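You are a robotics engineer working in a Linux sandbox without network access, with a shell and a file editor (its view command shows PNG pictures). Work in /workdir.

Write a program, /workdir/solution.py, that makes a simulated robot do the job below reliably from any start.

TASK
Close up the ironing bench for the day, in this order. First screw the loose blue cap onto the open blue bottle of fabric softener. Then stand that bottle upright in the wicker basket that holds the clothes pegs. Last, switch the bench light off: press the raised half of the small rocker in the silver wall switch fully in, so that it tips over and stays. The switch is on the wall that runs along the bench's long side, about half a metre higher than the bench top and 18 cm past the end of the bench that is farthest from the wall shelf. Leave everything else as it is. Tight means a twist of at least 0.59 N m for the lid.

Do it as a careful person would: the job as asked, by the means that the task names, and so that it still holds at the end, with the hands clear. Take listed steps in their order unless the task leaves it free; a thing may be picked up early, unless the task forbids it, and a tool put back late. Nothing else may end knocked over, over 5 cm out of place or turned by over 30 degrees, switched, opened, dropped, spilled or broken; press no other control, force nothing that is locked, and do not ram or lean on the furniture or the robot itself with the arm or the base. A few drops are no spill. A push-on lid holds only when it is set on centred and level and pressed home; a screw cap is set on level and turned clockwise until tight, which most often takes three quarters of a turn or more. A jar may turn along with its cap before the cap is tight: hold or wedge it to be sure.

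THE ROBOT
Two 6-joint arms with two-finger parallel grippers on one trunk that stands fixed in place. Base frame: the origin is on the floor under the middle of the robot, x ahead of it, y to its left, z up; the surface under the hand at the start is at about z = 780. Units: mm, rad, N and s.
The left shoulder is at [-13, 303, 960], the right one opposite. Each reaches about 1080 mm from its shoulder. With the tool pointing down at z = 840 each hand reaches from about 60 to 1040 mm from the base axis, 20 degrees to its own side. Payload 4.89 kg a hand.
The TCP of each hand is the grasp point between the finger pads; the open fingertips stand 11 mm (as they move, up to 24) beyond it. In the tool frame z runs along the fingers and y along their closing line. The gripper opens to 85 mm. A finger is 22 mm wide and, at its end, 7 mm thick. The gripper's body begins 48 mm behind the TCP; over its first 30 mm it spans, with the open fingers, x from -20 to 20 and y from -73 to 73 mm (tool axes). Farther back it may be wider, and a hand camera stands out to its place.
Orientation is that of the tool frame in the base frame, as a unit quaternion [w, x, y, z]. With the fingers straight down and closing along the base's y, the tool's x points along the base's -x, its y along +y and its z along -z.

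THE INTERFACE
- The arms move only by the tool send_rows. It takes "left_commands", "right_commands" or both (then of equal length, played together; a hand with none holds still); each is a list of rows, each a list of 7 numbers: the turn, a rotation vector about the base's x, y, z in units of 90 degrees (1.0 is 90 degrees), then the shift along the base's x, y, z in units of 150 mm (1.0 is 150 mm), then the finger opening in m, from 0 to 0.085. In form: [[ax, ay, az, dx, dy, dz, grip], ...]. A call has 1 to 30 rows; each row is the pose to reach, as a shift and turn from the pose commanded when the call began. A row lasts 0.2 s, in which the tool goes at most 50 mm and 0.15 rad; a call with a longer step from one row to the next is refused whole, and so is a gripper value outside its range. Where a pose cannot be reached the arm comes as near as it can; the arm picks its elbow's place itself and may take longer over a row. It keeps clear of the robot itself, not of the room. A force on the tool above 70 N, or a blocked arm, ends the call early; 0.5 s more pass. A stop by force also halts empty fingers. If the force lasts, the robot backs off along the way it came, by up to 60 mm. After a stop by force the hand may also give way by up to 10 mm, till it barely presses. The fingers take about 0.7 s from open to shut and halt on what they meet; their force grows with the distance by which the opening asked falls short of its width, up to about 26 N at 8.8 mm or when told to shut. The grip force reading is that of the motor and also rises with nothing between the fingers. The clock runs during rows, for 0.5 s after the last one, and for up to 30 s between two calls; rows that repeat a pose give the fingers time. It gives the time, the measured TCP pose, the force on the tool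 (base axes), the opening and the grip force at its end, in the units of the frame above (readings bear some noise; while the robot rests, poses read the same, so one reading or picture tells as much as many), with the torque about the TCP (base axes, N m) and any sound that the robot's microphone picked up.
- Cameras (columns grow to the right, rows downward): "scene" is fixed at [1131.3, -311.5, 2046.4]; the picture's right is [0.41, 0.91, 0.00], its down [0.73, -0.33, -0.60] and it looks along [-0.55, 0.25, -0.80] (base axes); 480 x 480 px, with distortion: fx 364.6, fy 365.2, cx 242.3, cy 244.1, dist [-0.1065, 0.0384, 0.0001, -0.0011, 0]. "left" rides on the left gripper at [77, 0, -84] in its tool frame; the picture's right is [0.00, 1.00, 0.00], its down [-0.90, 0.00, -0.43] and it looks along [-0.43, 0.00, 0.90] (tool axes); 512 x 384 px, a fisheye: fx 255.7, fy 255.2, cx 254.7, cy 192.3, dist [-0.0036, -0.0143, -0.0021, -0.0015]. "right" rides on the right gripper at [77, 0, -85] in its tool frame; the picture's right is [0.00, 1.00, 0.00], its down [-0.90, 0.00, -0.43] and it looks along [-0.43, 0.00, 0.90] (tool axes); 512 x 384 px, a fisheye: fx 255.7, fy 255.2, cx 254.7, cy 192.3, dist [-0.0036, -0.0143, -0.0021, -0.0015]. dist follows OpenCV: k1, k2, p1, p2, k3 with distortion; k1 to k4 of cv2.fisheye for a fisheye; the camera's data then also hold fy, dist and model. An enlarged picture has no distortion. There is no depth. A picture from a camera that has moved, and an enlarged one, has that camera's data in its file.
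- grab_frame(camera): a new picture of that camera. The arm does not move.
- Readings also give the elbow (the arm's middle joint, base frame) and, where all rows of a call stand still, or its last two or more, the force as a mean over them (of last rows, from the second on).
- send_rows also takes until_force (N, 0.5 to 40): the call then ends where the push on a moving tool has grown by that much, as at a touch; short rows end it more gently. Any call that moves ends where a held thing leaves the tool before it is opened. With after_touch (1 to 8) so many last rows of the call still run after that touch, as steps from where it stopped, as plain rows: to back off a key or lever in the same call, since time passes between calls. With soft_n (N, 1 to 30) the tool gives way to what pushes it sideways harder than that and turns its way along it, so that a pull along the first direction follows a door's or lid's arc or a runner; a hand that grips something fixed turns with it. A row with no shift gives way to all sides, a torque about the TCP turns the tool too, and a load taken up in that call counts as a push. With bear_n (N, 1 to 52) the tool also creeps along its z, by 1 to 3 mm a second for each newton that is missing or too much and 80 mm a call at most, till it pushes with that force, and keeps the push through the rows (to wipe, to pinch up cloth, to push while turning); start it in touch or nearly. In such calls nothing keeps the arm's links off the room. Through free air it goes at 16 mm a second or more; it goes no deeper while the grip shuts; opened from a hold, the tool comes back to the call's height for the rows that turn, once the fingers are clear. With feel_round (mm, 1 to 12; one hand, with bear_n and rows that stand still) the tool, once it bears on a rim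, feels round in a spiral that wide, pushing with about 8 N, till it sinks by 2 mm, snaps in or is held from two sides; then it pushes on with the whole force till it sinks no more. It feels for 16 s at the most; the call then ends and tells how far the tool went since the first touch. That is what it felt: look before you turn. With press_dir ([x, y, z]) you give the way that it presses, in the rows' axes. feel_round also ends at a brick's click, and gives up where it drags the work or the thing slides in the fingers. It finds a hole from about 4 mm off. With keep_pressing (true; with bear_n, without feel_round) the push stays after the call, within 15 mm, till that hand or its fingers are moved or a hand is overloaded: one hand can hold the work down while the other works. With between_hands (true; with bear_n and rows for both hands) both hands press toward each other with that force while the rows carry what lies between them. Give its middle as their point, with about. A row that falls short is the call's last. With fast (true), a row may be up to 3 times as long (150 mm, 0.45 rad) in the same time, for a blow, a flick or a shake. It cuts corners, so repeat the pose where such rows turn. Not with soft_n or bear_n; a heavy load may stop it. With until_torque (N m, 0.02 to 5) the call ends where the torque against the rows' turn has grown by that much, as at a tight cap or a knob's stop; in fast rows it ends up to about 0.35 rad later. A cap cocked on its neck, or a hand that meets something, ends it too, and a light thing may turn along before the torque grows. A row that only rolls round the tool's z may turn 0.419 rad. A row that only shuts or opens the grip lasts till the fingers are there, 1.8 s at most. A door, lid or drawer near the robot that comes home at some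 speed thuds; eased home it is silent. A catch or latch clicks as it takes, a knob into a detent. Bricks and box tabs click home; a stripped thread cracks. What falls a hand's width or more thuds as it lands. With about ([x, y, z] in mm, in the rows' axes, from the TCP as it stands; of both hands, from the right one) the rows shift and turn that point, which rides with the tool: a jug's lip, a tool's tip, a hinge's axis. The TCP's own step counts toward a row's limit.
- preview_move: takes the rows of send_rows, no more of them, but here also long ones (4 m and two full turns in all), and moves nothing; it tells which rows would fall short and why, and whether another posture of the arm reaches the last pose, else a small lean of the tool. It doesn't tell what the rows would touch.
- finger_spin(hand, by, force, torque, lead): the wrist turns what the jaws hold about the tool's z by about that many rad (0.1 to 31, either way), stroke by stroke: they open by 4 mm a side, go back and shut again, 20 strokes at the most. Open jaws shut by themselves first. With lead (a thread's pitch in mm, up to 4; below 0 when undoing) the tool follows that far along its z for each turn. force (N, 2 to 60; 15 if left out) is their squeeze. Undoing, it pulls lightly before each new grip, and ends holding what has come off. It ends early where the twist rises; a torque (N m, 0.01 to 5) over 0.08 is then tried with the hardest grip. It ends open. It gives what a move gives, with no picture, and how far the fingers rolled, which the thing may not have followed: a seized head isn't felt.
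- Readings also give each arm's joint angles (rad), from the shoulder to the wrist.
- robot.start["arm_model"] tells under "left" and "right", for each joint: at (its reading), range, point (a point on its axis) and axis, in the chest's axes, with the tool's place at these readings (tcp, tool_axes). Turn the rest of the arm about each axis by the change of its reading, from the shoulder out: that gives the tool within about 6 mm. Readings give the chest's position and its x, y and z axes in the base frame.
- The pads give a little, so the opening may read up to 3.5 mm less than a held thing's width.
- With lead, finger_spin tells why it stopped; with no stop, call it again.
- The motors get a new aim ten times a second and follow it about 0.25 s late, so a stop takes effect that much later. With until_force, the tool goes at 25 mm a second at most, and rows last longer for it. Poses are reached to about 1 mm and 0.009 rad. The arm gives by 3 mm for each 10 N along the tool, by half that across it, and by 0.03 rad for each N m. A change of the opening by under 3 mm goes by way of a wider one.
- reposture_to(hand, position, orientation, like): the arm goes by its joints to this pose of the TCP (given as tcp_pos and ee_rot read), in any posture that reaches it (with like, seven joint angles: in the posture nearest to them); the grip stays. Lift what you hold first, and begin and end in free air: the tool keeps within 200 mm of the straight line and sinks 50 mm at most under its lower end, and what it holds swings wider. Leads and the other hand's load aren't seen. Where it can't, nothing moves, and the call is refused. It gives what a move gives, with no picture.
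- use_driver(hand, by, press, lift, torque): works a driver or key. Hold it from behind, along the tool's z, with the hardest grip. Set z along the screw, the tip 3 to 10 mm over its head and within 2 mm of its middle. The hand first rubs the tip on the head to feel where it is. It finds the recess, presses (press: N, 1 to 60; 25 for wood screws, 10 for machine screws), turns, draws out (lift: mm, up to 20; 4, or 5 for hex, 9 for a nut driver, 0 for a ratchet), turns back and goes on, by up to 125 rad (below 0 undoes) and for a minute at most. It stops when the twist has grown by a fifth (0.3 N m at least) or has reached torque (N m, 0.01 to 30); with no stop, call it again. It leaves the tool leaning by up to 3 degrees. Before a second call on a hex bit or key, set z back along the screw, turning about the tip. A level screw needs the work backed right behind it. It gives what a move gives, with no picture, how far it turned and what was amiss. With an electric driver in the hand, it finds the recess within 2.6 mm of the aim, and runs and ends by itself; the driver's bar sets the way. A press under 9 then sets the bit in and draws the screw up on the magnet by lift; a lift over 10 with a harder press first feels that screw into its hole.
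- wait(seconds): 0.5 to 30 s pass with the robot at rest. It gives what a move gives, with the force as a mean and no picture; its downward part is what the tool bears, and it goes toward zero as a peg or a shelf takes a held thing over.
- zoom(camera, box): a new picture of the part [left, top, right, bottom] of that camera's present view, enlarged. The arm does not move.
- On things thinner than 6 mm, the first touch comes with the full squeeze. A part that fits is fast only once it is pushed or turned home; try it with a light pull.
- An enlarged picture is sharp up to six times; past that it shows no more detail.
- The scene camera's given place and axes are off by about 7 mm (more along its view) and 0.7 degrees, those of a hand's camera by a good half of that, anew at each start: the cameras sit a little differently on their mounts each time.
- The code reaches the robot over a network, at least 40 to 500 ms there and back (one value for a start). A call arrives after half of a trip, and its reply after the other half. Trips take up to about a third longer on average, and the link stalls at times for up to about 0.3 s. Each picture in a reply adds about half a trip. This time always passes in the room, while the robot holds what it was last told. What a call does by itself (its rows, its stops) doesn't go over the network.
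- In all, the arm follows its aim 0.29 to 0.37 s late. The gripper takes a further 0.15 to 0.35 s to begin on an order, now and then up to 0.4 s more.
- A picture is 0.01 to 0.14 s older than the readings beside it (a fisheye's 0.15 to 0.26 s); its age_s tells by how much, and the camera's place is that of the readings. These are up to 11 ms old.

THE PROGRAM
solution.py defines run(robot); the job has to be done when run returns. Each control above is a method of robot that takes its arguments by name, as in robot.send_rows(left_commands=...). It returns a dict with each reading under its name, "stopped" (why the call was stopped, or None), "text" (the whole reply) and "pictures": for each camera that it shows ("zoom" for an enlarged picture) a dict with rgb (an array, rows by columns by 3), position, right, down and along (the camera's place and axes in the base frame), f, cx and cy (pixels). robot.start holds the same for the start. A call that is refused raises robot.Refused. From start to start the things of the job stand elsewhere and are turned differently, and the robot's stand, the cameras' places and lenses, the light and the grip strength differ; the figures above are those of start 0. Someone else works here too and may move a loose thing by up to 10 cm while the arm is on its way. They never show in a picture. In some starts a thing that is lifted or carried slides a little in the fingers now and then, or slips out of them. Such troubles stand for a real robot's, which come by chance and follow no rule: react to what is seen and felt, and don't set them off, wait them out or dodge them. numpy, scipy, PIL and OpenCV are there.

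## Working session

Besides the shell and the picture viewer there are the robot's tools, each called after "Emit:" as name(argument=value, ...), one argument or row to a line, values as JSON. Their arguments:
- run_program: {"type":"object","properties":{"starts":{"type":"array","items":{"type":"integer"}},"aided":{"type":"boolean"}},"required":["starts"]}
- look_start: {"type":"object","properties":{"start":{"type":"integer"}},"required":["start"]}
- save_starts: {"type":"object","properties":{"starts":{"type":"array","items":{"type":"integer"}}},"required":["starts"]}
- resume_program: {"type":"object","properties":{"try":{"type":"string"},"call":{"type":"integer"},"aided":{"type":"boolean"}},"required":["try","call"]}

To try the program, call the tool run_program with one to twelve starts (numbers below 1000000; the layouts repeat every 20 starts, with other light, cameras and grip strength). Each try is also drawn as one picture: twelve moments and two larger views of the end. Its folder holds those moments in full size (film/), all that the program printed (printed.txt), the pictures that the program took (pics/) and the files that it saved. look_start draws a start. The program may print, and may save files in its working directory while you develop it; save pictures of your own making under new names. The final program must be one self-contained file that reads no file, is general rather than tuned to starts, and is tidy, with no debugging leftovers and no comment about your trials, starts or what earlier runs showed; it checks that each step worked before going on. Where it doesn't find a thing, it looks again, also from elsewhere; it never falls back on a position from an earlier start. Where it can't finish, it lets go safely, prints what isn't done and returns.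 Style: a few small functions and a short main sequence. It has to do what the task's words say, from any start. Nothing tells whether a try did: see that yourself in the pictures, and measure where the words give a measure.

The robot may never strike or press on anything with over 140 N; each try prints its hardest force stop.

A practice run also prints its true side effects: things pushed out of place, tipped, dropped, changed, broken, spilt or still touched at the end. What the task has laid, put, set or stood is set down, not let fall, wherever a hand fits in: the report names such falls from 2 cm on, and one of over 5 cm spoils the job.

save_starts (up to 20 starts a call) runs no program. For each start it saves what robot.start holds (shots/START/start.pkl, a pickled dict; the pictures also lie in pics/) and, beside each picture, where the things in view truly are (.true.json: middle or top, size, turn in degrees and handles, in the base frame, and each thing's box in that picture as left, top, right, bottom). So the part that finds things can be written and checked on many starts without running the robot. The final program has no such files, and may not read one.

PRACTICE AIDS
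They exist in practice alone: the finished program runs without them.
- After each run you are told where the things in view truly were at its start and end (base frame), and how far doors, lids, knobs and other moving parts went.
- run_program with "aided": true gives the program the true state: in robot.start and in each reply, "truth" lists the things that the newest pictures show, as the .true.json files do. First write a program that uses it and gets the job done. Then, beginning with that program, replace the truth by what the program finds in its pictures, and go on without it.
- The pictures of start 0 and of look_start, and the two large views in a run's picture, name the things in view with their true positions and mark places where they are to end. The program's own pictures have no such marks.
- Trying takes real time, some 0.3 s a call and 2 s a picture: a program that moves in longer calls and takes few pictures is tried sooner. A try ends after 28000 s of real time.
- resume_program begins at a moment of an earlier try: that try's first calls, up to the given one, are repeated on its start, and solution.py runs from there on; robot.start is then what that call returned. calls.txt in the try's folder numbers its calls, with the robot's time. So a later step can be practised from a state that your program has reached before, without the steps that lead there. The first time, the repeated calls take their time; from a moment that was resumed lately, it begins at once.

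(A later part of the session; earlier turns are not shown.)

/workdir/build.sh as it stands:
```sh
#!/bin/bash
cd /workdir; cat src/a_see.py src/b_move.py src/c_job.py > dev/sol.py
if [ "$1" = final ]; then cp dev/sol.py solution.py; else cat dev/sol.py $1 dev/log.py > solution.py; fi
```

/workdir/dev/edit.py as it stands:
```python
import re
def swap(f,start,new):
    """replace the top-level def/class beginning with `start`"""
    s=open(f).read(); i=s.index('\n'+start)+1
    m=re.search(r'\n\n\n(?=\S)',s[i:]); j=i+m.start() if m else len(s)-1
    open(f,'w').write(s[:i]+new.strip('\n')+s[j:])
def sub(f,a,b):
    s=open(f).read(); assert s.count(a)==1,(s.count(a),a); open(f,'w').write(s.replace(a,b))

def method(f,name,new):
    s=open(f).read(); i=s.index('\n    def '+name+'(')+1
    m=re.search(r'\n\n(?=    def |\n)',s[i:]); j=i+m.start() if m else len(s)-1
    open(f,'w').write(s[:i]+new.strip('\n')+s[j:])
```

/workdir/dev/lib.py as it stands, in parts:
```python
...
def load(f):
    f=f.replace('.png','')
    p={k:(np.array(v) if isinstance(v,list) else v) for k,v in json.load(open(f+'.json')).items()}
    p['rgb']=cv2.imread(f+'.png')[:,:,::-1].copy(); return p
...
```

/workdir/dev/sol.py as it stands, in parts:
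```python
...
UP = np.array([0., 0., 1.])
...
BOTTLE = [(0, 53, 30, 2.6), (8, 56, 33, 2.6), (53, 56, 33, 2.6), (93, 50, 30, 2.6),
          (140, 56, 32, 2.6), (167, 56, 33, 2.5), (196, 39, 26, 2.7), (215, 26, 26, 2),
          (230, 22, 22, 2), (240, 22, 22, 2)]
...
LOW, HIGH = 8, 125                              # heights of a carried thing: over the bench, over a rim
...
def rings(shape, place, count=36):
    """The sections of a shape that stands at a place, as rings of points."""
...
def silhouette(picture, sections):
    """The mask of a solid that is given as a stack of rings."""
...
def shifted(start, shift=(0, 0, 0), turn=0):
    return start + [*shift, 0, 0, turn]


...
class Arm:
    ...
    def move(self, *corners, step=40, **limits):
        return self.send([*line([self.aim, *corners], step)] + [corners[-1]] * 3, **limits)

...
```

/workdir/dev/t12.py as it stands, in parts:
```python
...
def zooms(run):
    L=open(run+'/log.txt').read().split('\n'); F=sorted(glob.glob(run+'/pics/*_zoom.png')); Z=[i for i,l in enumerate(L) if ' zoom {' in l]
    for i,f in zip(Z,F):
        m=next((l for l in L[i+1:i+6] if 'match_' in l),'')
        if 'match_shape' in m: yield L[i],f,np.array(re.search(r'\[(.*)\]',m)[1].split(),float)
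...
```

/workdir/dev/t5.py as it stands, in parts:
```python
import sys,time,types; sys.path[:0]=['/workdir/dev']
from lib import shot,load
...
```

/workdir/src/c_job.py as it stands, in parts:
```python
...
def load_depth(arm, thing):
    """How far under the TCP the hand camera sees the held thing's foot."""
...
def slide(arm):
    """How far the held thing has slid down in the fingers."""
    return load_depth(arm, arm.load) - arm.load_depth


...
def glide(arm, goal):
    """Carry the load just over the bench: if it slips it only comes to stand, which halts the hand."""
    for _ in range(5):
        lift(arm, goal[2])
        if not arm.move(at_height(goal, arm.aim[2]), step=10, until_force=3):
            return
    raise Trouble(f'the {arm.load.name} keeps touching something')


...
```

Emit:
run_program(
  starts=[88,89,91,93,94,95,96,97,98,99,100,105],
)

```text
start 88: the program ran to its end; ended at 199 s after 107 calls; force stops 0; side effects: none; picture: runs/031_start88/film.png
truly, at the start (base frame, mm): fabric softener middle [748.0, -400.0, 918.0], turned 112.0 degrees; wicker basket middle [1040.0, -274.0, 832.0], turned 51.0 degrees; bench light switch rocker middle [668.0, 342.0, 1343.0], turned to 7.0 degrees (shut -7.0, open 7.0)
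truly, at the end (base frame, mm): fabric softener middle [1031.0, -279.0, 936.0], turned 80.0 degrees; wicker basket middle [1040.0, -274.0, 832.0], turned 51.0 degrees; bench light switch rocker middle [668.0, 342.0, 1343.0], turned to -7.0 degrees (shut -7.0, open 7.0)
truly, parts that move: bench light switch rocker turns from -7 (shut) to 7 (open) degrees: 7 at the start, -7 to 7 on the way, -7 at the end
The cap is tight: 0.85 N m.
The bottle stands in the basket.
The light is off.

start 89: the program ran to its end; ended at 253 s after 127 calls; force stops 0; side effects: none; picture: runs/031_start89/film.png
truly, at the start (base frame, mm): fabric softener middle [713.0, -341.0, 918.0], turned 6.0 degrees; wicker basket middle [919.0, -102.0, 832.0], turned 145.0 degrees; bench light switch rocker middle [668.0, 342.0, 1343.0], turned to 7.0 degrees (shut -7.0, open 7.0)
truly, at the end (base frame, mm): fabric softener middle [920.0, -104.0, 936.0], turned 6.0 degrees; wicker basket middle [919.0, -102.0, 832.0], turned 145.0 degrees; bench light switch rocker middle [668.0, 342.0, 1343.0], turned to -7.0 degrees (shut -7.0, open 7.0)
truly, parts that move: bench light switch rocker turns from -7 (shut) to 7 (open) degrees: 7 at the start, -7 to 7 on the way, -7 at the end
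The cap is tight: 0.92 N m.
The bottle stands in the basket.
The light is off.

start 91: the program ran to its end; ended at 206 s after 129 calls; force stops 0; side effects: none; picture: runs/031_start91/film.png
truly, at the start (base frame, mm): fabric softener middle [812.0, -415.0, 918.0], turned -42.0 degrees; wicker basket middle [1025.0, -234.0, 832.0], turned 96.0 degrees; bench light switch rocker middle [668.0, 342.0, 1343.0], turned to 7.0 degrees (shut -7.0, open 7.0)
truly, at the end (base frame, mm): fabric softener middle [1022.0, -236.0, 936.0], turned -35.0 degrees; wicker basket middle [1025.0, -234.0, 832.0], turned 96.0 degrees; bench light switch rocker middle [668.0, 342.0, 1343.0], turned to -7.0 degrees (shut -7.0, open 7.0)
truly, parts that move: bench light switch rocker turns from -7 (shut) to 7 (open) degrees: 7 at the start, -7 to 7 on the way, -7 at the end
The cap is tight: 0.85 N m.
The bottle stands in the basket.
The light is off.

start 93: the program ran to its end; ended at 247 s after 117 calls; force stops 0; side effects: none; picture: runs/031_start93/film.png
truly, at the start (base frame, mm): fabric softener middle [680.0, -260.0, 918.0], turned 143.0 degrees; wicker basket middle [999.0, -274.0, 832.0], turned -135.0 degrees; bench light switch rocker middle [633.0, 378.0, 1343.0], turned to 7.0 degrees (shut -7.0, open 7.0)
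truly, at the end (base frame, mm): fabric softener middle [995.0, -279.0, 936.0], turned 172.0 degrees; wicker basket middle [999.0, -274.0, 832.0], turned -135.0 degrees; bench light switch rocker middle [633.0, 378.0, 1343.0], turned to -7.0 degrees (shut -7.0, open 7.0)
truly, parts that move: bench light switch rocker turns from -7 (shut) to 7 (open) degrees: 7 at the start, -7 to 7 on the way, -7 at the end
The cap is tight: 0.94 N m.
The bottle stands in the basket.
The light is off.

start 94: the program ran to its end; ended at 198 s after 110 calls; force stops 0; side effects: none; picture: runs/031_start94/film.png
truly, at the start (base frame, mm): fabric softener middle [662.0, -334.0, 918.0], turned 5.0 degrees; wicker basket middle [833.0, -202.0, 832.0], turned -29.0 degrees; bench light switch rocker middle [633.0, 378.0, 1343.0], turned to 7.0 degrees (shut -7.0, open 7.0)
truly, at the end (base frame, mm): fabric softener middle [829.0, -205.0, 936.0], turned 20.0 degrees; wicker basket middle [833.0, -202.0, 832.0], turned -29.0 degrees; bench light switch rocker middle [633.0, 378.0, 1343.0], turned to -7.0 degrees (shut -7.0, open 7.0)
truly, parts that move: bench light switch rocker turns from -7 (shut) to 7 (open) degrees: 7 at the start, -7 to 7 on the way, -7 at the end
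The cap is tight: 0.87 N m.
The bottle stands in the basket.
The light is off.

start 95: the program ran to its end; ended at 285 s after 154 calls; force stops 0; side effects: none; picture: runs/031_start95/film.png
truly, at the start (base frame, mm): fabric softener middle [838.0, -483.0, 918.0], turned -125.0 degrees; wicker basket middle [900.0, -199.0, 832.0], turned -128.0 degrees; bench light switch rocker middle [633.0, 378.0, 1343.0], turned to 7.0 degrees (shut -7.0, open 7.0)
truly, at the end (base frame, mm): fabric softener middle [893.0, -193.0, 936.0], turned -76.0 degrees; wicker basket middle [900.0, -199.0, 832.0], turned -128.0 degrees; bench light switch rocker middle [633.0, 378.0, 1343.0], turned to -7.0 degrees (shut -7.0, open 7.0)
truly, parts that move: bench light switch rocker turns from -7 (shut) to 7 (open) degrees: 7 at the start, -7 to 7 on the way, -7 at the end
The cap is tight: 0.88 N m.
Trouble: stopped in row 9 (right hand): the held thing left the tool; the commanded pose is now the measured one.
The bottle stands in the basket.
The light is off.

start 96: the program ran to its end; ended at 221 s after 121 calls; force stops 0; side effects: none; picture: runs/031_start96/film.png
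truly, at the start (base frame, mm): fabric softener middle [701.0, -258.0, 918.0], turned -135.0 degrees; wicker basket middle [943.0, -189.0, 832.0], turned -21.0 degrees; bench light switch rocker middle [633.0, 378.0, 1343.0], turned to 7.0 degrees (shut -7.0, open 7.0)
truly, at the end (base frame, mm): fabric softener middle [937.0, -193.0, 936.0], turned -69.0 degrees; wicker basket middle [943.0, -189.0, 832.0], turned -21.0 degrees; bench light switch rocker middle [633.0, 378.0, 1343.0], turned to -7.0 degrees (shut -7.0, open 7.0)
truly, parts that move: bench light switch rocker turns from -7 (shut) to 7 (open) degrees: 7 at the start, -7 to 7 on the way, -7 at the end
The cap is tight: 0.83 N m.
The bottle stands in the basket.
The light is off.

start 97: the program ran to its end; ended at 173 s after 101 calls; force stops 0; side effects: none; picture: runs/031_start97/film.png
truly, at the start (base frame, mm): fabric softener middle [714.0, -313.0, 918.0], turned 137.0 degrees; wicker basket middle [859.0, -127.0, 832.0], turned -98.0 degrees; bench light switch rocker middle [668.0, 342.0, 1343.0], turned to 7.0 degrees (shut -7.0, open 7.0)
truly, at the end (base frame, mm): fabric softener middle [862.0, -131.0, 936.0], turned 136.0 degrees; wicker basket middle [859.0, -127.0, 832.0], turned -98.0 degrees; bench light switch rocker middle [668.0, 342.0, 1343.0], turned to -7.0 degrees (shut -7.0, open 7.0)
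truly, parts that move: bench light switch rocker turns from -7 (shut) to 7 (open) degrees: 7 at the start, -7 to 7 on the way, -7 at the end
The cap is tight: 0.84 N m.
The bottle stands in the basket.
The light is off.

start 98: the program ran to its end; ended at 277 s after 142 calls; force stops 0; side effects: none; picture: runs/031_start98/film.png
truly, at the start (base frame, mm): fabric softener middle [781.0, -398.0, 918.0], turned 17.0 degrees; wicker basket middle [953.0, -200.0, 832.0], turned -78.0 degrees; bench light switch rocker middle [633.0, 378.0, 1343.0], turned to 7.0 degrees (shut -7.0, open 7.0)
truly, at the end (base frame, mm): fabric softener middle [944.0, -200.0, 936.0], turned -31.0 degrees; wicker basket middle [953.0, -200.0, 832.0], turned -78.0 degrees; bench light switch rocker middle [633.0, 378.0, 1343.0], turned to -7.0 degrees (shut -7.0, open 7.0)
truly, parts that move: bench light switch rocker turns from -7 (shut) to 7 (open) degrees: 7 at the start, -7 to 7 on the way, -7 at the end
The cap is tight: 0.86 N m.
The bottle stands in the basket.
The light is off.

start 99: the program ran to its end; ended at 307 s after 142 calls; force stops 0; side effects: none; picture: runs/031_start99/film.png
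truly, at the start (base frame, mm): fabric softener middle [915.0, 189.0, 918.0], turned -39.0 degrees; wicker basket middle [695.0, 385.0, 832.0], turned 80.0 degrees; bench light switch rocker middle [180.0, 665.0, 1343.0], turned to 7.0 degrees (shut -7.0, open 7.0)
truly, at the end (base frame, mm): fabric softener middle [690.0, 386.0, 936.0], turned 36.0 degrees; wicker basket middle [695.0, 385.0, 832.0], turned 80.0 degrees; bench light switch rocker middle [180.0, 665.0, 1343.0], turned to -7.0 degrees (shut -7.0, open 7.0)
truly, parts that move: bench light switch rocker turns from -7 (shut) to 7 (open) degrees: 7 at the start, -7 to 7 on the way, -7 at the end
The cap is tight: 0.88 N m.
The bottle stands in the basket.
The light is off.

start 100: the program ran to its end; ended at 254 s after 129 calls; force stops 0; side effects: none; picture: runs/031_start100/film.png
truly, at the start (base frame, mm): fabric softener middle [815.0, -483.0, 918.0], turned 63.0 degrees; wicker basket middle [793.0, -203.0, 832.0], turned -140.0 degrees; bench light switch rocker middle [633.0, 378.0, 1343.0], turned to 7.0 degrees (shut -7.0, open 7.0)
truly, at the end (base frame, mm): fabric softener middle [802.0, -208.0, 936.0], turned 86.0 degrees; wicker basket middle [793.0, -203.0, 832.0], turned -140.0 degrees; bench light switch rocker middle [633.0, 378.0, 1343.0], turned to -7.0 degrees (shut -7.0, open 7.0)
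truly, parts that move: bench light switch rocker turns from -7 (shut) to 7 (open) degrees: 7 at the start, -7 to 7 on the way, -7 at the end
The cap is tight: 0.82 N m.
The bottle stands in the basket.
The light is off.

start 105: the program ran to its end; ended at 220 s after 132 calls; force stops 0; side effects: none; picture: runs/031_start105/film.png
truly, at the start (base frame, mm): fabric softener middle [840.0, -489.0, 918.0], turned -154.0 degrees; wicker basket middle [817.0, -133.0, 832.0], turned 128.0 degrees; bench light switch rocker middle [633.0, 378.0, 1343.0], turned to 7.0 degrees (shut -7.0, open 7.0)
truly, at the end (base frame, mm): fabric softener middle [812.0, -135.0, 936.0], turned 168.0 degrees; wicker basket middle [817.0, -133.0, 832.0], turned 128.0 degrees; bench light switch rocker middle [633.0, 378.0, 1343.0], turned to -7.0 degrees (shut -7.0, open 7.0)
truly, parts that move: bench light switch rocker turns from -7 (shut) to 7 (open) degrees: 7 at the start, -7 to 7 on the way, -7 at the end
The cap is tight: 0.84 N m.
The bottle stands in the basket.
The light is off.
```

```bash
cd /workdir; python dev/st.py 031; grep -B22 -A2 Trouble runs/031_start95/log.txt | grep -v "survey\|park\|zoom\|match_\|sight_b" | sed 's/stand_in_basket>carry>//' | cut -c1-190; ls runs/031_start95/film | head -14; tail -5 runs/031_start95/calls.txt
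```

```text
031_start100 tilt 0 slides [-4, 16, 16, 16, 16, 16] halts 0 feel 2 turn 265 finds 2 bask .83 bench .33 hand .69 mouth .50 near .78 survey .66 sw 325 click
031_start105 tilt 0 slides [] halts 0 feel 2 turn 261 finds 2 bask .86 bench .33 hand .65 mouth .55 near .75 survey .53 sw 295 click
031_start88 tilt 0 slides [] halts 0 feel 2 turn 262 finds 2 bask .70 bench .25 hand .83 mouth .56 near .60 survey .70 sw 312 click
031_start89 tilt 0 slides [4, 5, 4] halts 0 feel 2 turn 264 finds 2 bask .56 bench .26 hand .70 mouth .69 near .81 survey .69 sw 351 click
031_start91 tilt 0 slides [4] halts 3 feel 2 turn 263 finds 2 bask .45 bench .34 hand .65 mouth .83 near .60 survey .48 sw 291 click
031_start93 tilt 0 slides [-12] halts 0 feel 2 turn 264 finds 2 bask .66 bench .24 hand .80 mouth .52 near .69 survey .68 sw 348 click
031_start94 tilt 0 slides [] halts 0 feel 2 turn 261 finds 2 bask .92 bench .26 hand .63 mouth .49 near .78 survey .63 sw 337 click
031_start95 tilt 0 slides [] halts 0 feel 1 turn 268 finds 3 bask .66 bench .25 hand .58 mouth .58 near .65 survey .55 sw 315 T click
031_start96 tilt 0 slides [] halts 0 feel 0 turn 260 finds 2 bask .64 bench .26 hand .75 mouth .62 near .65 survey .65 sw 316 click
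031_start97 tilt 0 slides [] halts 0 feel 0 turn 260 finds 2 bask .61 bench .27 hand .58 mouth .81 near .72 survey .69 sw 321 click
031_start98 tilt 0 slides [] halts 0 feel 2 turn 130 finds 2 bask .57 bench .29 hand .69 mouth .60 near .67 survey .49 sw 280 click
031_start99 tilt 0 slides [4] halts 0 feel 0 turn 262 finds 2 bask .48 bench .32 hand .66 mouth .74 near .70 survey .52 sw 333 click
90 168.8 look_from_near>travel>move r [742.5, -368.9, 1102.7] F [1.0, -0.3, -0.1] T [0.04, 0.05, -0.01] w 84.8 0.1 q6 -1
93 171.9 pick_up>take>travel>move r [750.1, -368.4, 1090.0] F [-0.1, -0.2, 1.6] T [-0.01, 0.0, -0.01] w 84.8 0.1 q6 -1
94 176.5 pick_up>take>move r [787.6, -373.3, 1026.1] F [-0.2, 0.2, 0.6] T [0.03, 0.01, 0.0] w 84.8 0.2 q6 -1
95 179.1 pick_up>take>grip r [787.7, -373.8, 1026.3] F [0.0, 1.6, 0.0] T [0.07, -0.03, -0.06] w 48.9 33.6 q6 -1
       slide 0.00 0.1s
98 182.3 glide>lift>move r [788.3, -373.8, 1031.5] F [-0.2, 0.5, -5.6] T [0.01, -0.02, 0.03] w 48.9 33.2 q6 -1
       slide 0.25 0.1s
100 184.8 glide>move r [791.6, -367.6, 1033.4] F [0.2, 0.0, -7.0] T [-0.05, -0.07, -0.03] w 48.9 33.0 q6 0
       slide 0.00 0.1s
102 188.2 cross_rim>lift>move r [791.0, -366.9, 1151.0] F [0.2, 0.3, 0.4] T [-0.01, -0.01, 0.0] w 0.0 26.9 q6 0 stopped in row 9 (right hand): the held thing left the tool; the commanded pos
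>>> Trouble: stopped in row 9 (right hand): the held thing left the tool; the commanded pose is now the measured one.
103 190.9 clear_hands>let_go>grip r [791.0, -366.9, 1151.1] F [1.5, -0.8, 0.2] T [0.04, 0.02, 0.02] w 84.6 0.2 q6 0
00_0s.png
01_14s.png
02_38s.png
03_64s.png
04_82s.png
05_107s.png
06_132s.png
07_155s.png
08_188s.png
09_229s.png
10_258s.png
11_285s.png
150 276.7 s send_rows
151 278.9 s send_rows
152 279.3 s preview_move
153 283.8 s send_rows
154 284.3 s grab_frame
```

```bash
cd /workdir; grep "seat_cap\|tighten" runs/031_start98/log.txt | grep -v zoom | cut -c1-135; echo; grep -A2 "seat_cap" runs/031_start93/log.txt | cut -c1-135; echo; grep -A3 "glide>move" runs/031_start91/log.txt | grep -v "zoom\|match" | cut -c1-165
```

```text
62 103.7 seat_cap>move r [784.9, -369.6, 1100.4] F [0.6, -0.6, -0.2] T [-0.02, 0.03, 0.01] w 49.0 30.7 q6 -160
63 106.0 seat_cap>move r [783.4, -368.8, 1078.8] F [1.2, 0.0, 1.0] T [-0.03, 0.03, -0.02] w 49.0 30.2 q6 -160 stopped in row 2 (right h
64 109.0 seat_cap r [783.4, -368.6, 1078.6] F [-0.4, -0.4, 8.0] T [-0.06, 0.12, 0.03] w 49.0 30.4 q6 -160
65 117.2 seat_cap r [781.2, -370.0, 1050.2] F [0.4, 0.1, 1.3] T [-0.04, 0.02, 0.02] w 49.0 30.8 q6 -160 the right tool went since the f
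66 124.3 tighten>move r [782.4, -372.1, 1049.4] F [3.9, -4.8, 4.5] T [-0.43, 0.52, 0.01] w 49.0 30.8 q6 61
67 127.8 tighten>move r [781.2, -369.5, 1048.3] F [2.3, -4.9, 4.0] T [0.08, 0.41, -0.01] w 49.0 30.5 q6 135
68 131.2 tighten>grip r [781.4, -370.3, 1048.0] F [-0.3, -0.7, 0.8] T [0.01, 0.02, 0.0] w 84.9 0.3 q6 135
70 138.6 tighten>take>travel>move r [783.4, -368.0, 1103.9] F [-0.1, 0.0, -0.4] T [-0.03, 0.0, 0.01] w 84.9 0.1 q6 -87
71 142.2 tighten>take>travel>move r [783.4, -367.6, 1123.5] F [0.8, 0.8, 0.3] T [0.0, -0.01, -0.01] w 84.9 0.0 q6 -160
72 146.8 tighten>take>move r [784.4, -367.2, 1048.6] F [0.2, 1.1, 0.2] T [0.01, 0.02, -0.02] w 84.9 0.1 q6 -160
73 149.4 tighten>take>grip r [784.2, -368.9, 1050.0] F [-0.9, -3.7, 2.9] T [-0.15, 0.09, 0.01] w 49.7 30.4 q6 -160
74 153.7 tighten>move r [785.4, -369.4, 1049.0] F [0.2, -0.7, 1.2] T [0.03, 0.0, -0.56] w 49.7 30.4 q6 -43 stopped in row 18 (right han
75 155.2 tighten r [785.6, -369.4, 1049.0] F [1.3, -0.2, -0.1] T [0.0, 0.06, -0.11] w 49.7 30.6 q6 -43
76 156.6 tighten r [785.6, -369.5, 1048.9] F [-0.8, -0.9, 0.6] T [0.0, 0.1, 0.38] w 49.7 30.3 q6 -43
77 158.9 tighten r [785.4, -369.4, 1048.9] F [-1.0, -1.5, -0.9] T [0.25, 0.25, 0.51] w 49.7 30.9 q6 -41
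78 160.3 tighten r [785.2, -369.5, 1048.9] F [0.3, -0.2, -1.3] T [0.19, 0.22, 0.61] w 49.7 30.8 q6 -40
79 161.7 tighten r [785.1, -369.4, 1049.0] F [-0.7, 0.3, -0.4] T [0.15, 0.24, 0.64] w 49.7 30.5 q6 -39
80 163.1 tighten r [785.0, -369.4, 1049.0] F [0.6, -0.7, -0.4] T [0.17, 0.16, 0.7] w 49.7 30.7 q6 -37
81 164.5 tighten r [784.9, -369.4, 1049.0] F [-0.4, -1.3, -0.4] T [0.17, 0.14, 0.73] w 49.7 31.0 q6 -36
82 165.9 tighten r [785.2, -369.8, 1049.0] F [0.9, -0.7, -0.6] T [0.12, 0.12, 0.76] w 49.7 30.1 q6 -34
83 167.3 tighten r [785.8, -369.8, 1049.0] F [0.0, -2.9, -0.4] T [0.0, 0.04, 0.76] w 49.7 29.9 q6 -33
84 168.8 tighten r [785.7, -370.3, 1048.8] F [0.3, -0.6, 0.6] T [0.0, 0.04, 0.78] w 49.7 30.3 q6 -32
85 170.2 tighten r [786.7, -369.6, 1048.8] F [-0.6, -3.4, -0.1] T [-0.05, 0.03, 0.86] w 49.7 30.6 q6 -30

40 seat_cap>slide>load_depth>close_up>zoom zoom {'camera': 'right', 'box': [134, 146, 372, 370]}
       match_shape 0.92 [ 678.7 -182.6 1098.     0. ] 0.0s
       slide -11.75 0.0s
41 78.0 seat_cap>move r [681.0, -259.2, 1089.4] F [-0.4, -0.1, 0.5] T [0.01, 0.0, 0.02] w 48.3 26.7 q6 -160
42 80.4 seat_cap>move r [680.6, -259.9, 1067.5] F [0.2, 0.5, 0.7] T [-0.01, 0.01, -0.01] w 48.3 26.2 q6 -160 stopped in row 2 (right ha
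43 83.5 seat_cap r [680.6, -259.8, 1067.4] F [-0.3, -0.6, 7.6] T [0.0, 0.17, 0.01] w 48.3 26.7 q6 -160
44 91.7 seat_cap r [679.3, -259.9, 1037.7] F [-0.1, 0.7, 1.3] T [0.02, -0.04, 0.01] w 48.3 26.6 q6 -159 the right tool went since the f
45 94.2 tighten>grip r [679.4, -259.9, 1037.7] F [-0.2, -0.4, 0.2] T [0.01, 0.02, 0.02] w 85.0 0.0 q6 -159
47 97.0 tighten>take>travel>move r [680.9, -260.3, 1125.4] F [0.3, 0.1, -0.1] T [0.03, 0.0, -0.02] w 85.0 0.0 q6 -160

20 24.5 ready_bottle>carry>glide>move r [785.1, -387.0, 1042.9] F [2.0, -0.5, 1.0] T [0.04, -0.13, 0.01] w 43.4 33.5 q6 66 stopped in row 6 (right hand): the force o
       slide 4.25 0.1s
22 25.9 ready_bottle>carry>glide>move r [784.4, -385.9, 1042.9] F [1.6, 0.0, 3.4] T [0.01, -0.11, 0.02] w 43.4 33.3 q6 67 stopped in row 2 (right hand): the force on
       slide 2.75 0.1s
24 27.2 ready_bottle>carry>glide>move r [783.4, -385.2, 1042.9] F [0.2, -0.2, -1.2] T [-0.04, 0.06, 0.01] w 43.4 33.1 q6 67 stopped in row 2 (right hand): the force 
       slide 3.25 0.1s
26 29.3 ready_bottle>carry>glide>move r [774.4, -376.7, 1044.2] F [2.3, -1.0, 1.5] T [-0.12, -0.44, -0.01] w 43.4 33.0 q6 68
       slide 2.50 0.1s
--
101 157.4 stand_in_basket>carry>glide>move r [868.0, -345.5, 1031.8] F [0.2, 0.0, -6.2] T [-0.04, -0.06, 0.01] w 49.4 32.4 q6 -1
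       slide 0.25 0.1s
```

```bash
cd /workdir; grep -B8 -m1 "glide>move" runs/031_start91/log.txt | grep -v "zoom" | cut -c1-165;  grep -m3 "set_down" runs/031_start91/log.txt | cut -c1-150; cd dev; cat > t14.py <<'EOF'
from t12 import *
ims=[]; run='../runs/031_start91'
for l,f,pl in zooms(run):
    if 'load_depth' in l and 'ready' in l:
        p=load(f); im=np.clip(p['rgb'][:,:,::-1]*1.4,0,255).astype(np.uint8).copy()
        cv2.drawContours(im,cv2.findContours(silhouette(p,rings(BOTTLE,pl)),0,1)[0],-1,(0,255,0),1)
        ims.append(cv2.resize(im,(330,300)))
cv2.imwrite('/tmp/m.png',np.hstack([ims[i] for i in (0,2,3,-1)]))
EOF
python t14.py
```

```text
       match_shape 0.73 [ 811.  -410.5  792.5  130. ] 0.1s
       match_shape 0.73 [ 811.  -410.5  792.3  -48.6] 0.1s
       slide 0.25 0.1s
18 21.7 ready_bottle>carry>glide>lift>move r [812.8, -411.6, 1038.2] F [-0.3, 0.3, -6.6] T [0.02, -0.02, 0.0] w 44.3 33.8 q6 60
       match_shape 0.74 [ 812.8 -411.6  797.5  -49.8] 0.1s
       slide 0.00 0.1s
20 24.5 ready_bottle>carry>glide>move r [785.1, -387.0, 1042.9] F [2.0, -0.5, 1.0] T [0.04, -0.13, 0.01] w 43.4 33.5 q6 66 stopped in row 6 (right hand): the force o
28 31.0 ready_bottle>carry>set_down>move r [774.9, -376.6, 1044.1] F [0.8, -1.2, 0.7] T [0.05, -0.09, -0.01] w 43.4 32.7 q6 68 stopped in row 4 (right
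29 32.1 ready_bottle>carry>set_down>move r [775.1, -376.9, 1044.0] F [0.5, -0.6, 0.9] T [-0.01, -0.04, 0.0] w 43.4 32.8 q6 68 stopped in row 2 (right 
30 34.2 ready_bottle>carry>set_down>grip r [775.3, -376.9, 1043.8] F [0.3, -1.2, 0.8] T [0.0, 0.01, -0.04] w 85.2 0.1 q6 68
```

View /tmp/m.png

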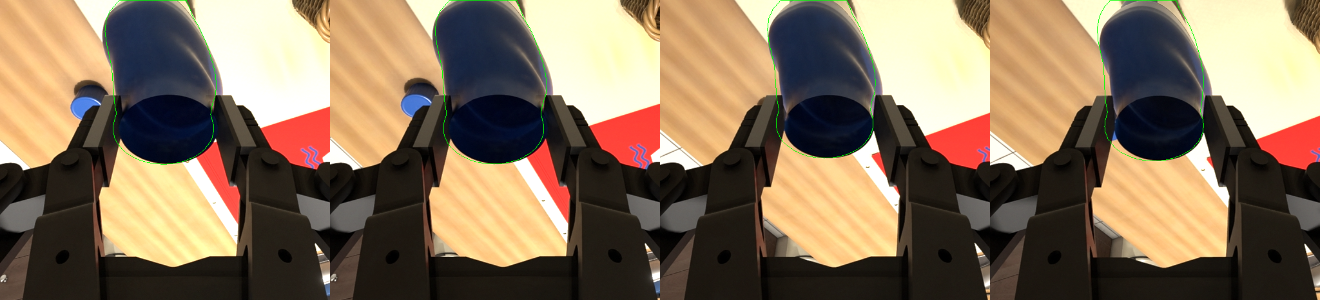

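```bash
cd /workdir; cat > /tmp/e10.py <<'EOF'
import sys; sys.path[:0]=['/workdir/dev']
from edit import *
f='/workdir/src/c_job.py'
sub(f,'''step=10, until_force=3):
            return
''','''step=10, until_force=3):
            return
        arm.move(shifted(arm.aim, LOW * UP))
''')
sub(f,'return load_depth(arm, arm.load) - arm.load_depth','return max(load_depth(arm, arm.load) - arm.load_depth, 0.)')
EOF
python /tmp/e10.py; ./build.sh
```

```text
(no output)
```

Emit:
run_program(
  starts=[91,101,102,103,104,106,107,108,109,110,111,112],
)

```text
start 91: the program ran to its end; ended at 194 s after 121 calls; force stops 0; side effects: none; picture: runs/032_start91/film.png
truly, at the start (base frame, mm): fabric softener middle [812.0, -415.0, 918.0], turned -42.0 degrees; wicker basket middle [1025.0, -234.0, 832.0], turned 96.0 degrees; bench light switch rocker middle [668.0, 342.0, 1343.0], turned to 7.0 degrees (shut -7.0, open 7.0)
truly, at the end (base frame, mm): fabric softener middle [1030.0, -235.0, 936.0], turned -33.0 degrees; wicker basket middle [1025.0, -234.0, 832.0], turned 96.0 degrees; bench light switch rocker middle [668.0, 342.0, 1343.0], turned to -7.0 degrees (shut -7.0, open 7.0)
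truly, parts that move: bench light switch rocker turns from -7 (shut) to 7 (open) degrees: 7 at the start, -7 to 7 on the way, -7 at the end
The cap is tight: 0.84 N m.
The bottle stands in the basket.
The light is off.

start 101: the program ran to its end; ended at 198 s after 110 calls; force stops 0; side effects: none; picture: runs/032_start101/film.png
truly, at the start (base frame, mm): fabric softener middle [690.0, -357.0, 918.0], turned -74.0 degrees; wicker basket middle [856.0, -243.0, 832.0], turned 148.0 degrees; bench light switch rocker middle [633.0, 378.0, 1343.0], turned to 7.0 degrees (shut -7.0, open 7.0)
truly, at the end (base frame, mm): fabric softener middle [853.0, -245.0, 936.0], turned -86.0 degrees; wicker basket middle [856.0, -243.0, 832.0], turned 148.0 degrees; bench light switch rocker middle [633.0, 378.0, 1343.0], turned to -7.0 degrees (shut -7.0, open 7.0)
truly, parts that move: bench light switch rocker turns from -7 (shut) to 7 (open) degrees: 7 at the start, -7 to 7 on the way, -7 at the end
The cap is tight: 0.88 N m.
The bottle stands in the basket.
The light is off.

start 102: the program ran to its end; ended at 226 s after 135 calls; force stops 0; side effects: none; picture: runs/032_start102/film.png
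truly, at the start (base frame, mm): fabric softener middle [784.0, -469.0, 918.0], turned 111.0 degrees; wicker basket middle [861.0, -228.0, 832.0], turned -35.0 degrees; bench light switch rocker middle [633.0, 378.0, 1343.0], turned to 7.0 degrees (shut -7.0, open 7.0)
truly, at the end (base frame, mm): fabric softener middle [863.0, -229.0, 936.0], turned 85.0 degrees; wicker basket middle [861.0, -228.0, 832.0], turned -35.0 degrees; bench light switch rocker middle [633.0, 378.0, 1343.0], turned to -7.0 degrees (shut -7.0, open 7.0)
truly, parts that move: bench light switch rocker turns from -7 (shut) to 7 (open) degrees: 7 at the start, -7 to 7 on the way, -7 at the end
The cap is tight: 0.82 N m.
The bottle stands in the basket.
The light is off.

start 103: the program ran to its end; ended at 199 s after 122 calls; force stops 0; side effects: none; picture: runs/032_start103/film.png
truly, at the start (base frame, mm): fabric softener middle [798.0, -401.0, 918.0], turned -10.0 degrees; wicker basket middle [1020.0, -178.0, 832.0], turned 145.0 degrees; bench light switch rocker middle [633.0, 378.0, 1343.0], turned to 7.0 degrees (shut -7.0, open 7.0)
truly, at the end (base frame, mm): fabric softener middle [1024.0, -170.0, 936.0], turned 8.0 degrees; wicker basket middle [1020.0, -178.0, 832.0], turned 145.0 degrees; bench light switch rocker middle [633.0, 378.0, 1343.0], turned to -7.0 degrees (shut -7.0, open 7.0)
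truly, parts that move: bench light switch rocker turns from -7 (shut) to 7 (open) degrees: 7 at the start, -7 to 7 on the way, -7 at the end
The cap is tight: 0.84 N m.
The bottle stands in the basket.
The light is off.

start 104: the program ran to its end; ended at 240 s after 136 calls; force stops 0; side effects: none; picture: runs/032_start104/film.png
truly, at the start (base frame, mm): fabric softener middle [742.0, -357.0, 918.0], turned 54.0 degrees; wicker basket middle [950.0, -197.0, 832.0], turned 92.0 degrees; bench light switch rocker middle [633.0, 378.0, 1343.0], turned to 7.0 degrees (shut -7.0, open 7.0)
truly, at the end (base frame, mm): fabric softener middle [949.0, -198.0, 936.0], turned 136.0 degrees; wicker basket middle [950.0, -197.0, 832.0], turned 92.0 degrees; bench light switch rocker middle [633.0, 378.0, 1343.0], turned to -7.0 degrees (shut -7.0, open 7.0)
truly, parts that move: bench light switch rocker turns from -7 (shut) to 7 (open) degrees: 7 at the start, -7 to 7 on the way, -7 at the end
The cap is tight: 0.83 N m.
The bottle stands in the basket.
The light is off.

start 106: the program ran to its end; ended at 206 s after 108 calls; force stops 0; side effects: none; picture: runs/032_start106/film.png
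truly, at the start (base frame, mm): fabric softener middle [675.0, -289.0, 918.0], turned 96.0 degrees; wicker basket middle [925.0, -195.0, 832.0], turned 75.0 degrees; bench light switch rocker middle [668.0, 342.0, 1343.0], turned to 7.0 degrees (shut -7.0, open 7.0)
truly, at the end (base frame, mm): fabric softener middle [924.0, -197.0, 936.0], turned 126.0 degrees; wicker basket middle [925.0, -195.0, 832.0], turned 75.0 degrees; bench light switch rocker middle [668.0, 342.0, 1343.0], turned to -7.0 degrees (shut -7.0, open 7.0)
truly, parts that move: bench light switch rocker turns from -7 (shut) to 7 (open) degrees: 7 at the start, -7 to 7 on the way, -7 at the end
The cap is tight: 0.82 N m.
The bottle stands in the basket.
The light is off.

start 107: the program ran to its end; ended at 268 s after 140 calls; force stops 0; side effects: none; picture: runs/032_start107/film.png
truly, at the start (base frame, mm): fabric softener middle [674.0, 299.0, 918.0], turned -177.0 degrees; wicker basket middle [638.0, 524.0, 832.0], turned 115.0 degrees; bench light switch rocker middle [130.0, 715.0, 1343.0], turned to 7.0 degrees (shut -7.0, open 7.0)
truly, at the end (base frame, mm): fabric softener middle [629.0, 545.0, 936.0], turned -101.0 degrees; wicker basket middle [638.0, 524.0, 832.0], turned 115.0 degrees; bench light switch rocker middle [130.0, 715.0, 1343.0], turned to -7.0 degrees (shut -7.0, open 7.0)
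truly, parts that move: bench light switch rocker turns from -7 (shut) to 7 (open) degrees: 7 at the start, -7 to 7 on the way, -7 at the end
The cap is tight: 0.89 N m.
The bottle stands in the basket.
The light is off.

start 108: the program ran to its end; ended at 187 s after 113 calls; force stops 0; side effects: none; picture: runs/032_start108/film.png
truly, at the start (base frame, mm): fabric softener middle [748.0, -400.0, 918.0], turned 113.0 degrees; wicker basket middle [1040.0, -274.0, 832.0], turned 51.0 degrees; bench light switch rocker middle [668.0, 343.0, 1343.0], turned to 7.0 degrees (shut -7.0, open 7.0)
truly, at the end (base frame, mm): fabric softener middle [1029.0, -281.0, 936.0], turned 95.0 degrees; wicker basket middle [1040.0, -274.0, 832.0], turned 51.0 degrees; bench light switch rocker middle [668.0, 343.0, 1343.0], turned to -7.0 degrees (shut -7.0, open 7.0)
truly, parts that move: bench light switch rocker turns from -7 (shut) to 7 (open) degrees: 7 at the start, -7 to 7 on the way, -7 at the end
The cap is tight: 0.86 N m.
The bottle stands in the basket.
The light is off.

start 109: the program ran to its end; ended at 210 s after 130 calls; force stops 0; side effects: none; picture: runs/032_start109/film.png
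truly, at the start (base frame, mm): fabric softener middle [713.0, -341.0, 918.0], turned 6.0 degrees; wicker basket middle [919.0, -102.0, 832.0], turned 145.0 degrees; bench light switch rocker middle [668.0, 342.0, 1343.0], turned to 7.0 degrees (shut -7.0, open 7.0)
truly, at the end (base frame, mm): fabric softener middle [914.0, -104.0, 936.0], turned 5.0 degrees; wicker basket middle [919.0, -102.0, 832.0], turned 145.0 degrees; bench light switch rocker middle [668.0, 342.0, 1343.0], turned to -7.0 degrees (shut -7.0, open 7.0)
truly, parts that move: bench light switch rocker turns from -7 (shut) to 7 (open) degrees: 7 at the start, -7 to 7 on the way, -7 at the end
The cap is tight: 0.85 N m.
The bottle stands in the basket.
The light is off.

start 110: the program ran to its end; ended at 305 s after 155 calls; force stops 0; side effects: none; picture: runs/032_start110/film.png
truly, at the start (base frame, mm): fabric softener middle [919.0, 189.0, 918.0], turned -95.0 degrees; wicker basket middle [839.0, 415.0, 832.0], turned -165.0 degrees; bench light switch rocker middle [180.0, 665.0, 1343.0], turned to 7.0 degrees (shut -7.0, open 7.0)
truly, at the end (base frame, mm): fabric softener middle [836.0, 417.0, 936.0], turned -114.0 degrees; wicker basket middle [839.0, 415.0, 832.0], turned -165.0 degrees; bench light switch rocker middle [180.0, 665.0, 1343.0], turned to -7.0 degrees (shut -7.0, open 7.0)
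truly, parts that move: bench light switch rocker turns from -7 (shut) to 7 (open) degrees: 7 at the start, -7 to 7 on the way, -7 at the end
The cap is tight: 0.87 N m.
The bottle stands in the basket.
The light is off.

start 111: the program ran to its end; ended at 243 s after 133 calls; force stops 0; side effects: none; picture: runs/032_start111/film.png
truly, at the start (base frame, mm): fabric softener middle [812.0, -415.0, 918.0], turned -42.0 degrees; wicker basket middle [1025.0, -233.0, 832.0], turned 96.0 degrees; bench light switch rocker middle [668.0, 343.0, 1343.0], turned to 7.0 degrees (shut -7.0, open 7.0)
truly, at the end (base frame, mm): fabric softener middle [1019.0, -231.0, 936.0], turned -39.0 degrees; wicker basket middle [1025.0, -233.0, 832.0], turned 96.0 degrees; bench light switch rocker middle [668.0, 343.0, 1343.0], turned to -7.0 degrees (shut -7.0, open 7.0)
truly, parts that move: bench light switch rocker turns from -7 (shut) to 7 (open) degrees: 7 at the start, -7 to 7 on the way, -7 at the end
The cap is tight: 0.92 N m.
The bottle stands in the basket.
The light is off.

start 112: the program ran to its end; ended at 271 s after 139 calls; force stops 0; side effects: none; picture: runs/032_start112/film.png
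truly, at the start (base frame, mm): fabric softener middle [926.0, 197.0, 918.0], turned -46.0 degrees; wicker basket middle [804.0, 459.0, 832.0], turned 180.0 degrees; bench light switch rocker middle [180.0, 665.0, 1343.0], turned to 7.0 degrees (shut -7.0, open 7.0)
truly, at the end (base frame, mm): fabric softener middle [803.0, 457.0, 936.0], turned 52.0 degrees; wicker basket middle [804.0, 459.0, 832.0], turned 180.0 degrees; bench light switch rocker middle [180.0, 665.0, 1343.0], turned to -7.0 degrees (shut -7.0, open 7.0)
truly, parts that move: bench light switch rocker turns from -7 (shut) to 7 (open) degrees: 7 at the start, -7 to 7 on the way, -7 at the end
The cap is tight: 0.90 N m.
The bottle stands in the basket.
The light is off.
```

```bash
cd /workdir; python dev/st.py 032
```

```text
032_start101 tilt 0 slides [] halts 0 feel 1 turn 272 finds 2 bask .85 bench .28 hand .69 mouth .51 near .56 survey .74 sw 324 click
032_start102 tilt 0 slides [10, 10, 10, 10] halts 1 feel 2 turn 260 finds 2 bask .88 bench .29 hand .69 mouth .60 near .69 survey .61 sw 291 click
032_start103 tilt 0 slides [] halts 0 feel 2 turn 260 finds 2 bask .53 bench .27 hand .69 mouth .47 near .75 survey .58 sw 313 click
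032_start104 tilt 0 slides [] halts 0 feel 2 turn 270 finds 2 bask .66 bench .32 hand .69 mouth .49 near .70 survey .74 sw 327 click
032_start106 tilt 0 slides [] halts 0 feel 0 turn 260 finds 2 bask .62 bench .22 hand .76 mouth .89 near .69 survey .67 sw 329 click
032_start107 tilt 0 slides [8, 8, 8, 9, 8] halts 0 feel 2 turn 265 finds 2 bask .55 bench .22 hand .72 mouth .91 near .82 survey .64 sw 316 click
032_start108 tilt 0 slides [] halts 0 feel 2 turn 262 finds 2 bask .54 bench .27 hand .84 mouth .65 near .60 survey .64 sw 280 click
032_start109 tilt 0 slides [] halts 0 feel 0 turn 263 finds 2 bask .67 bench .22 hand .71 mouth .85 near .80 survey .60 sw 315 click
032_start110 tilt 0 slides [] halts 0 feel 1 turn 263 finds 3 bask .77 bench .25 hand .70 mouth .49 near .61 survey .37 sw 308 click
032_start111 tilt 0 slides [] halts 0 feel 2 turn 261 finds 2 bask .59 bench .27 hand .78 mouth .60 near .69 survey .58 sw 343 click
032_start112 tilt 0 slides [] halts 0 feel 0 turn 260 finds 2 bask .51 bench .23 hand .71 mouth .71 near .71 survey .53 sw 348 click
032_start91 tilt 0 slides [] halts 0 feel 0 turn 261 finds 2 bask .46 bench .34 hand .61 mouth .85 near .60 survey .48 sw 289 click
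```

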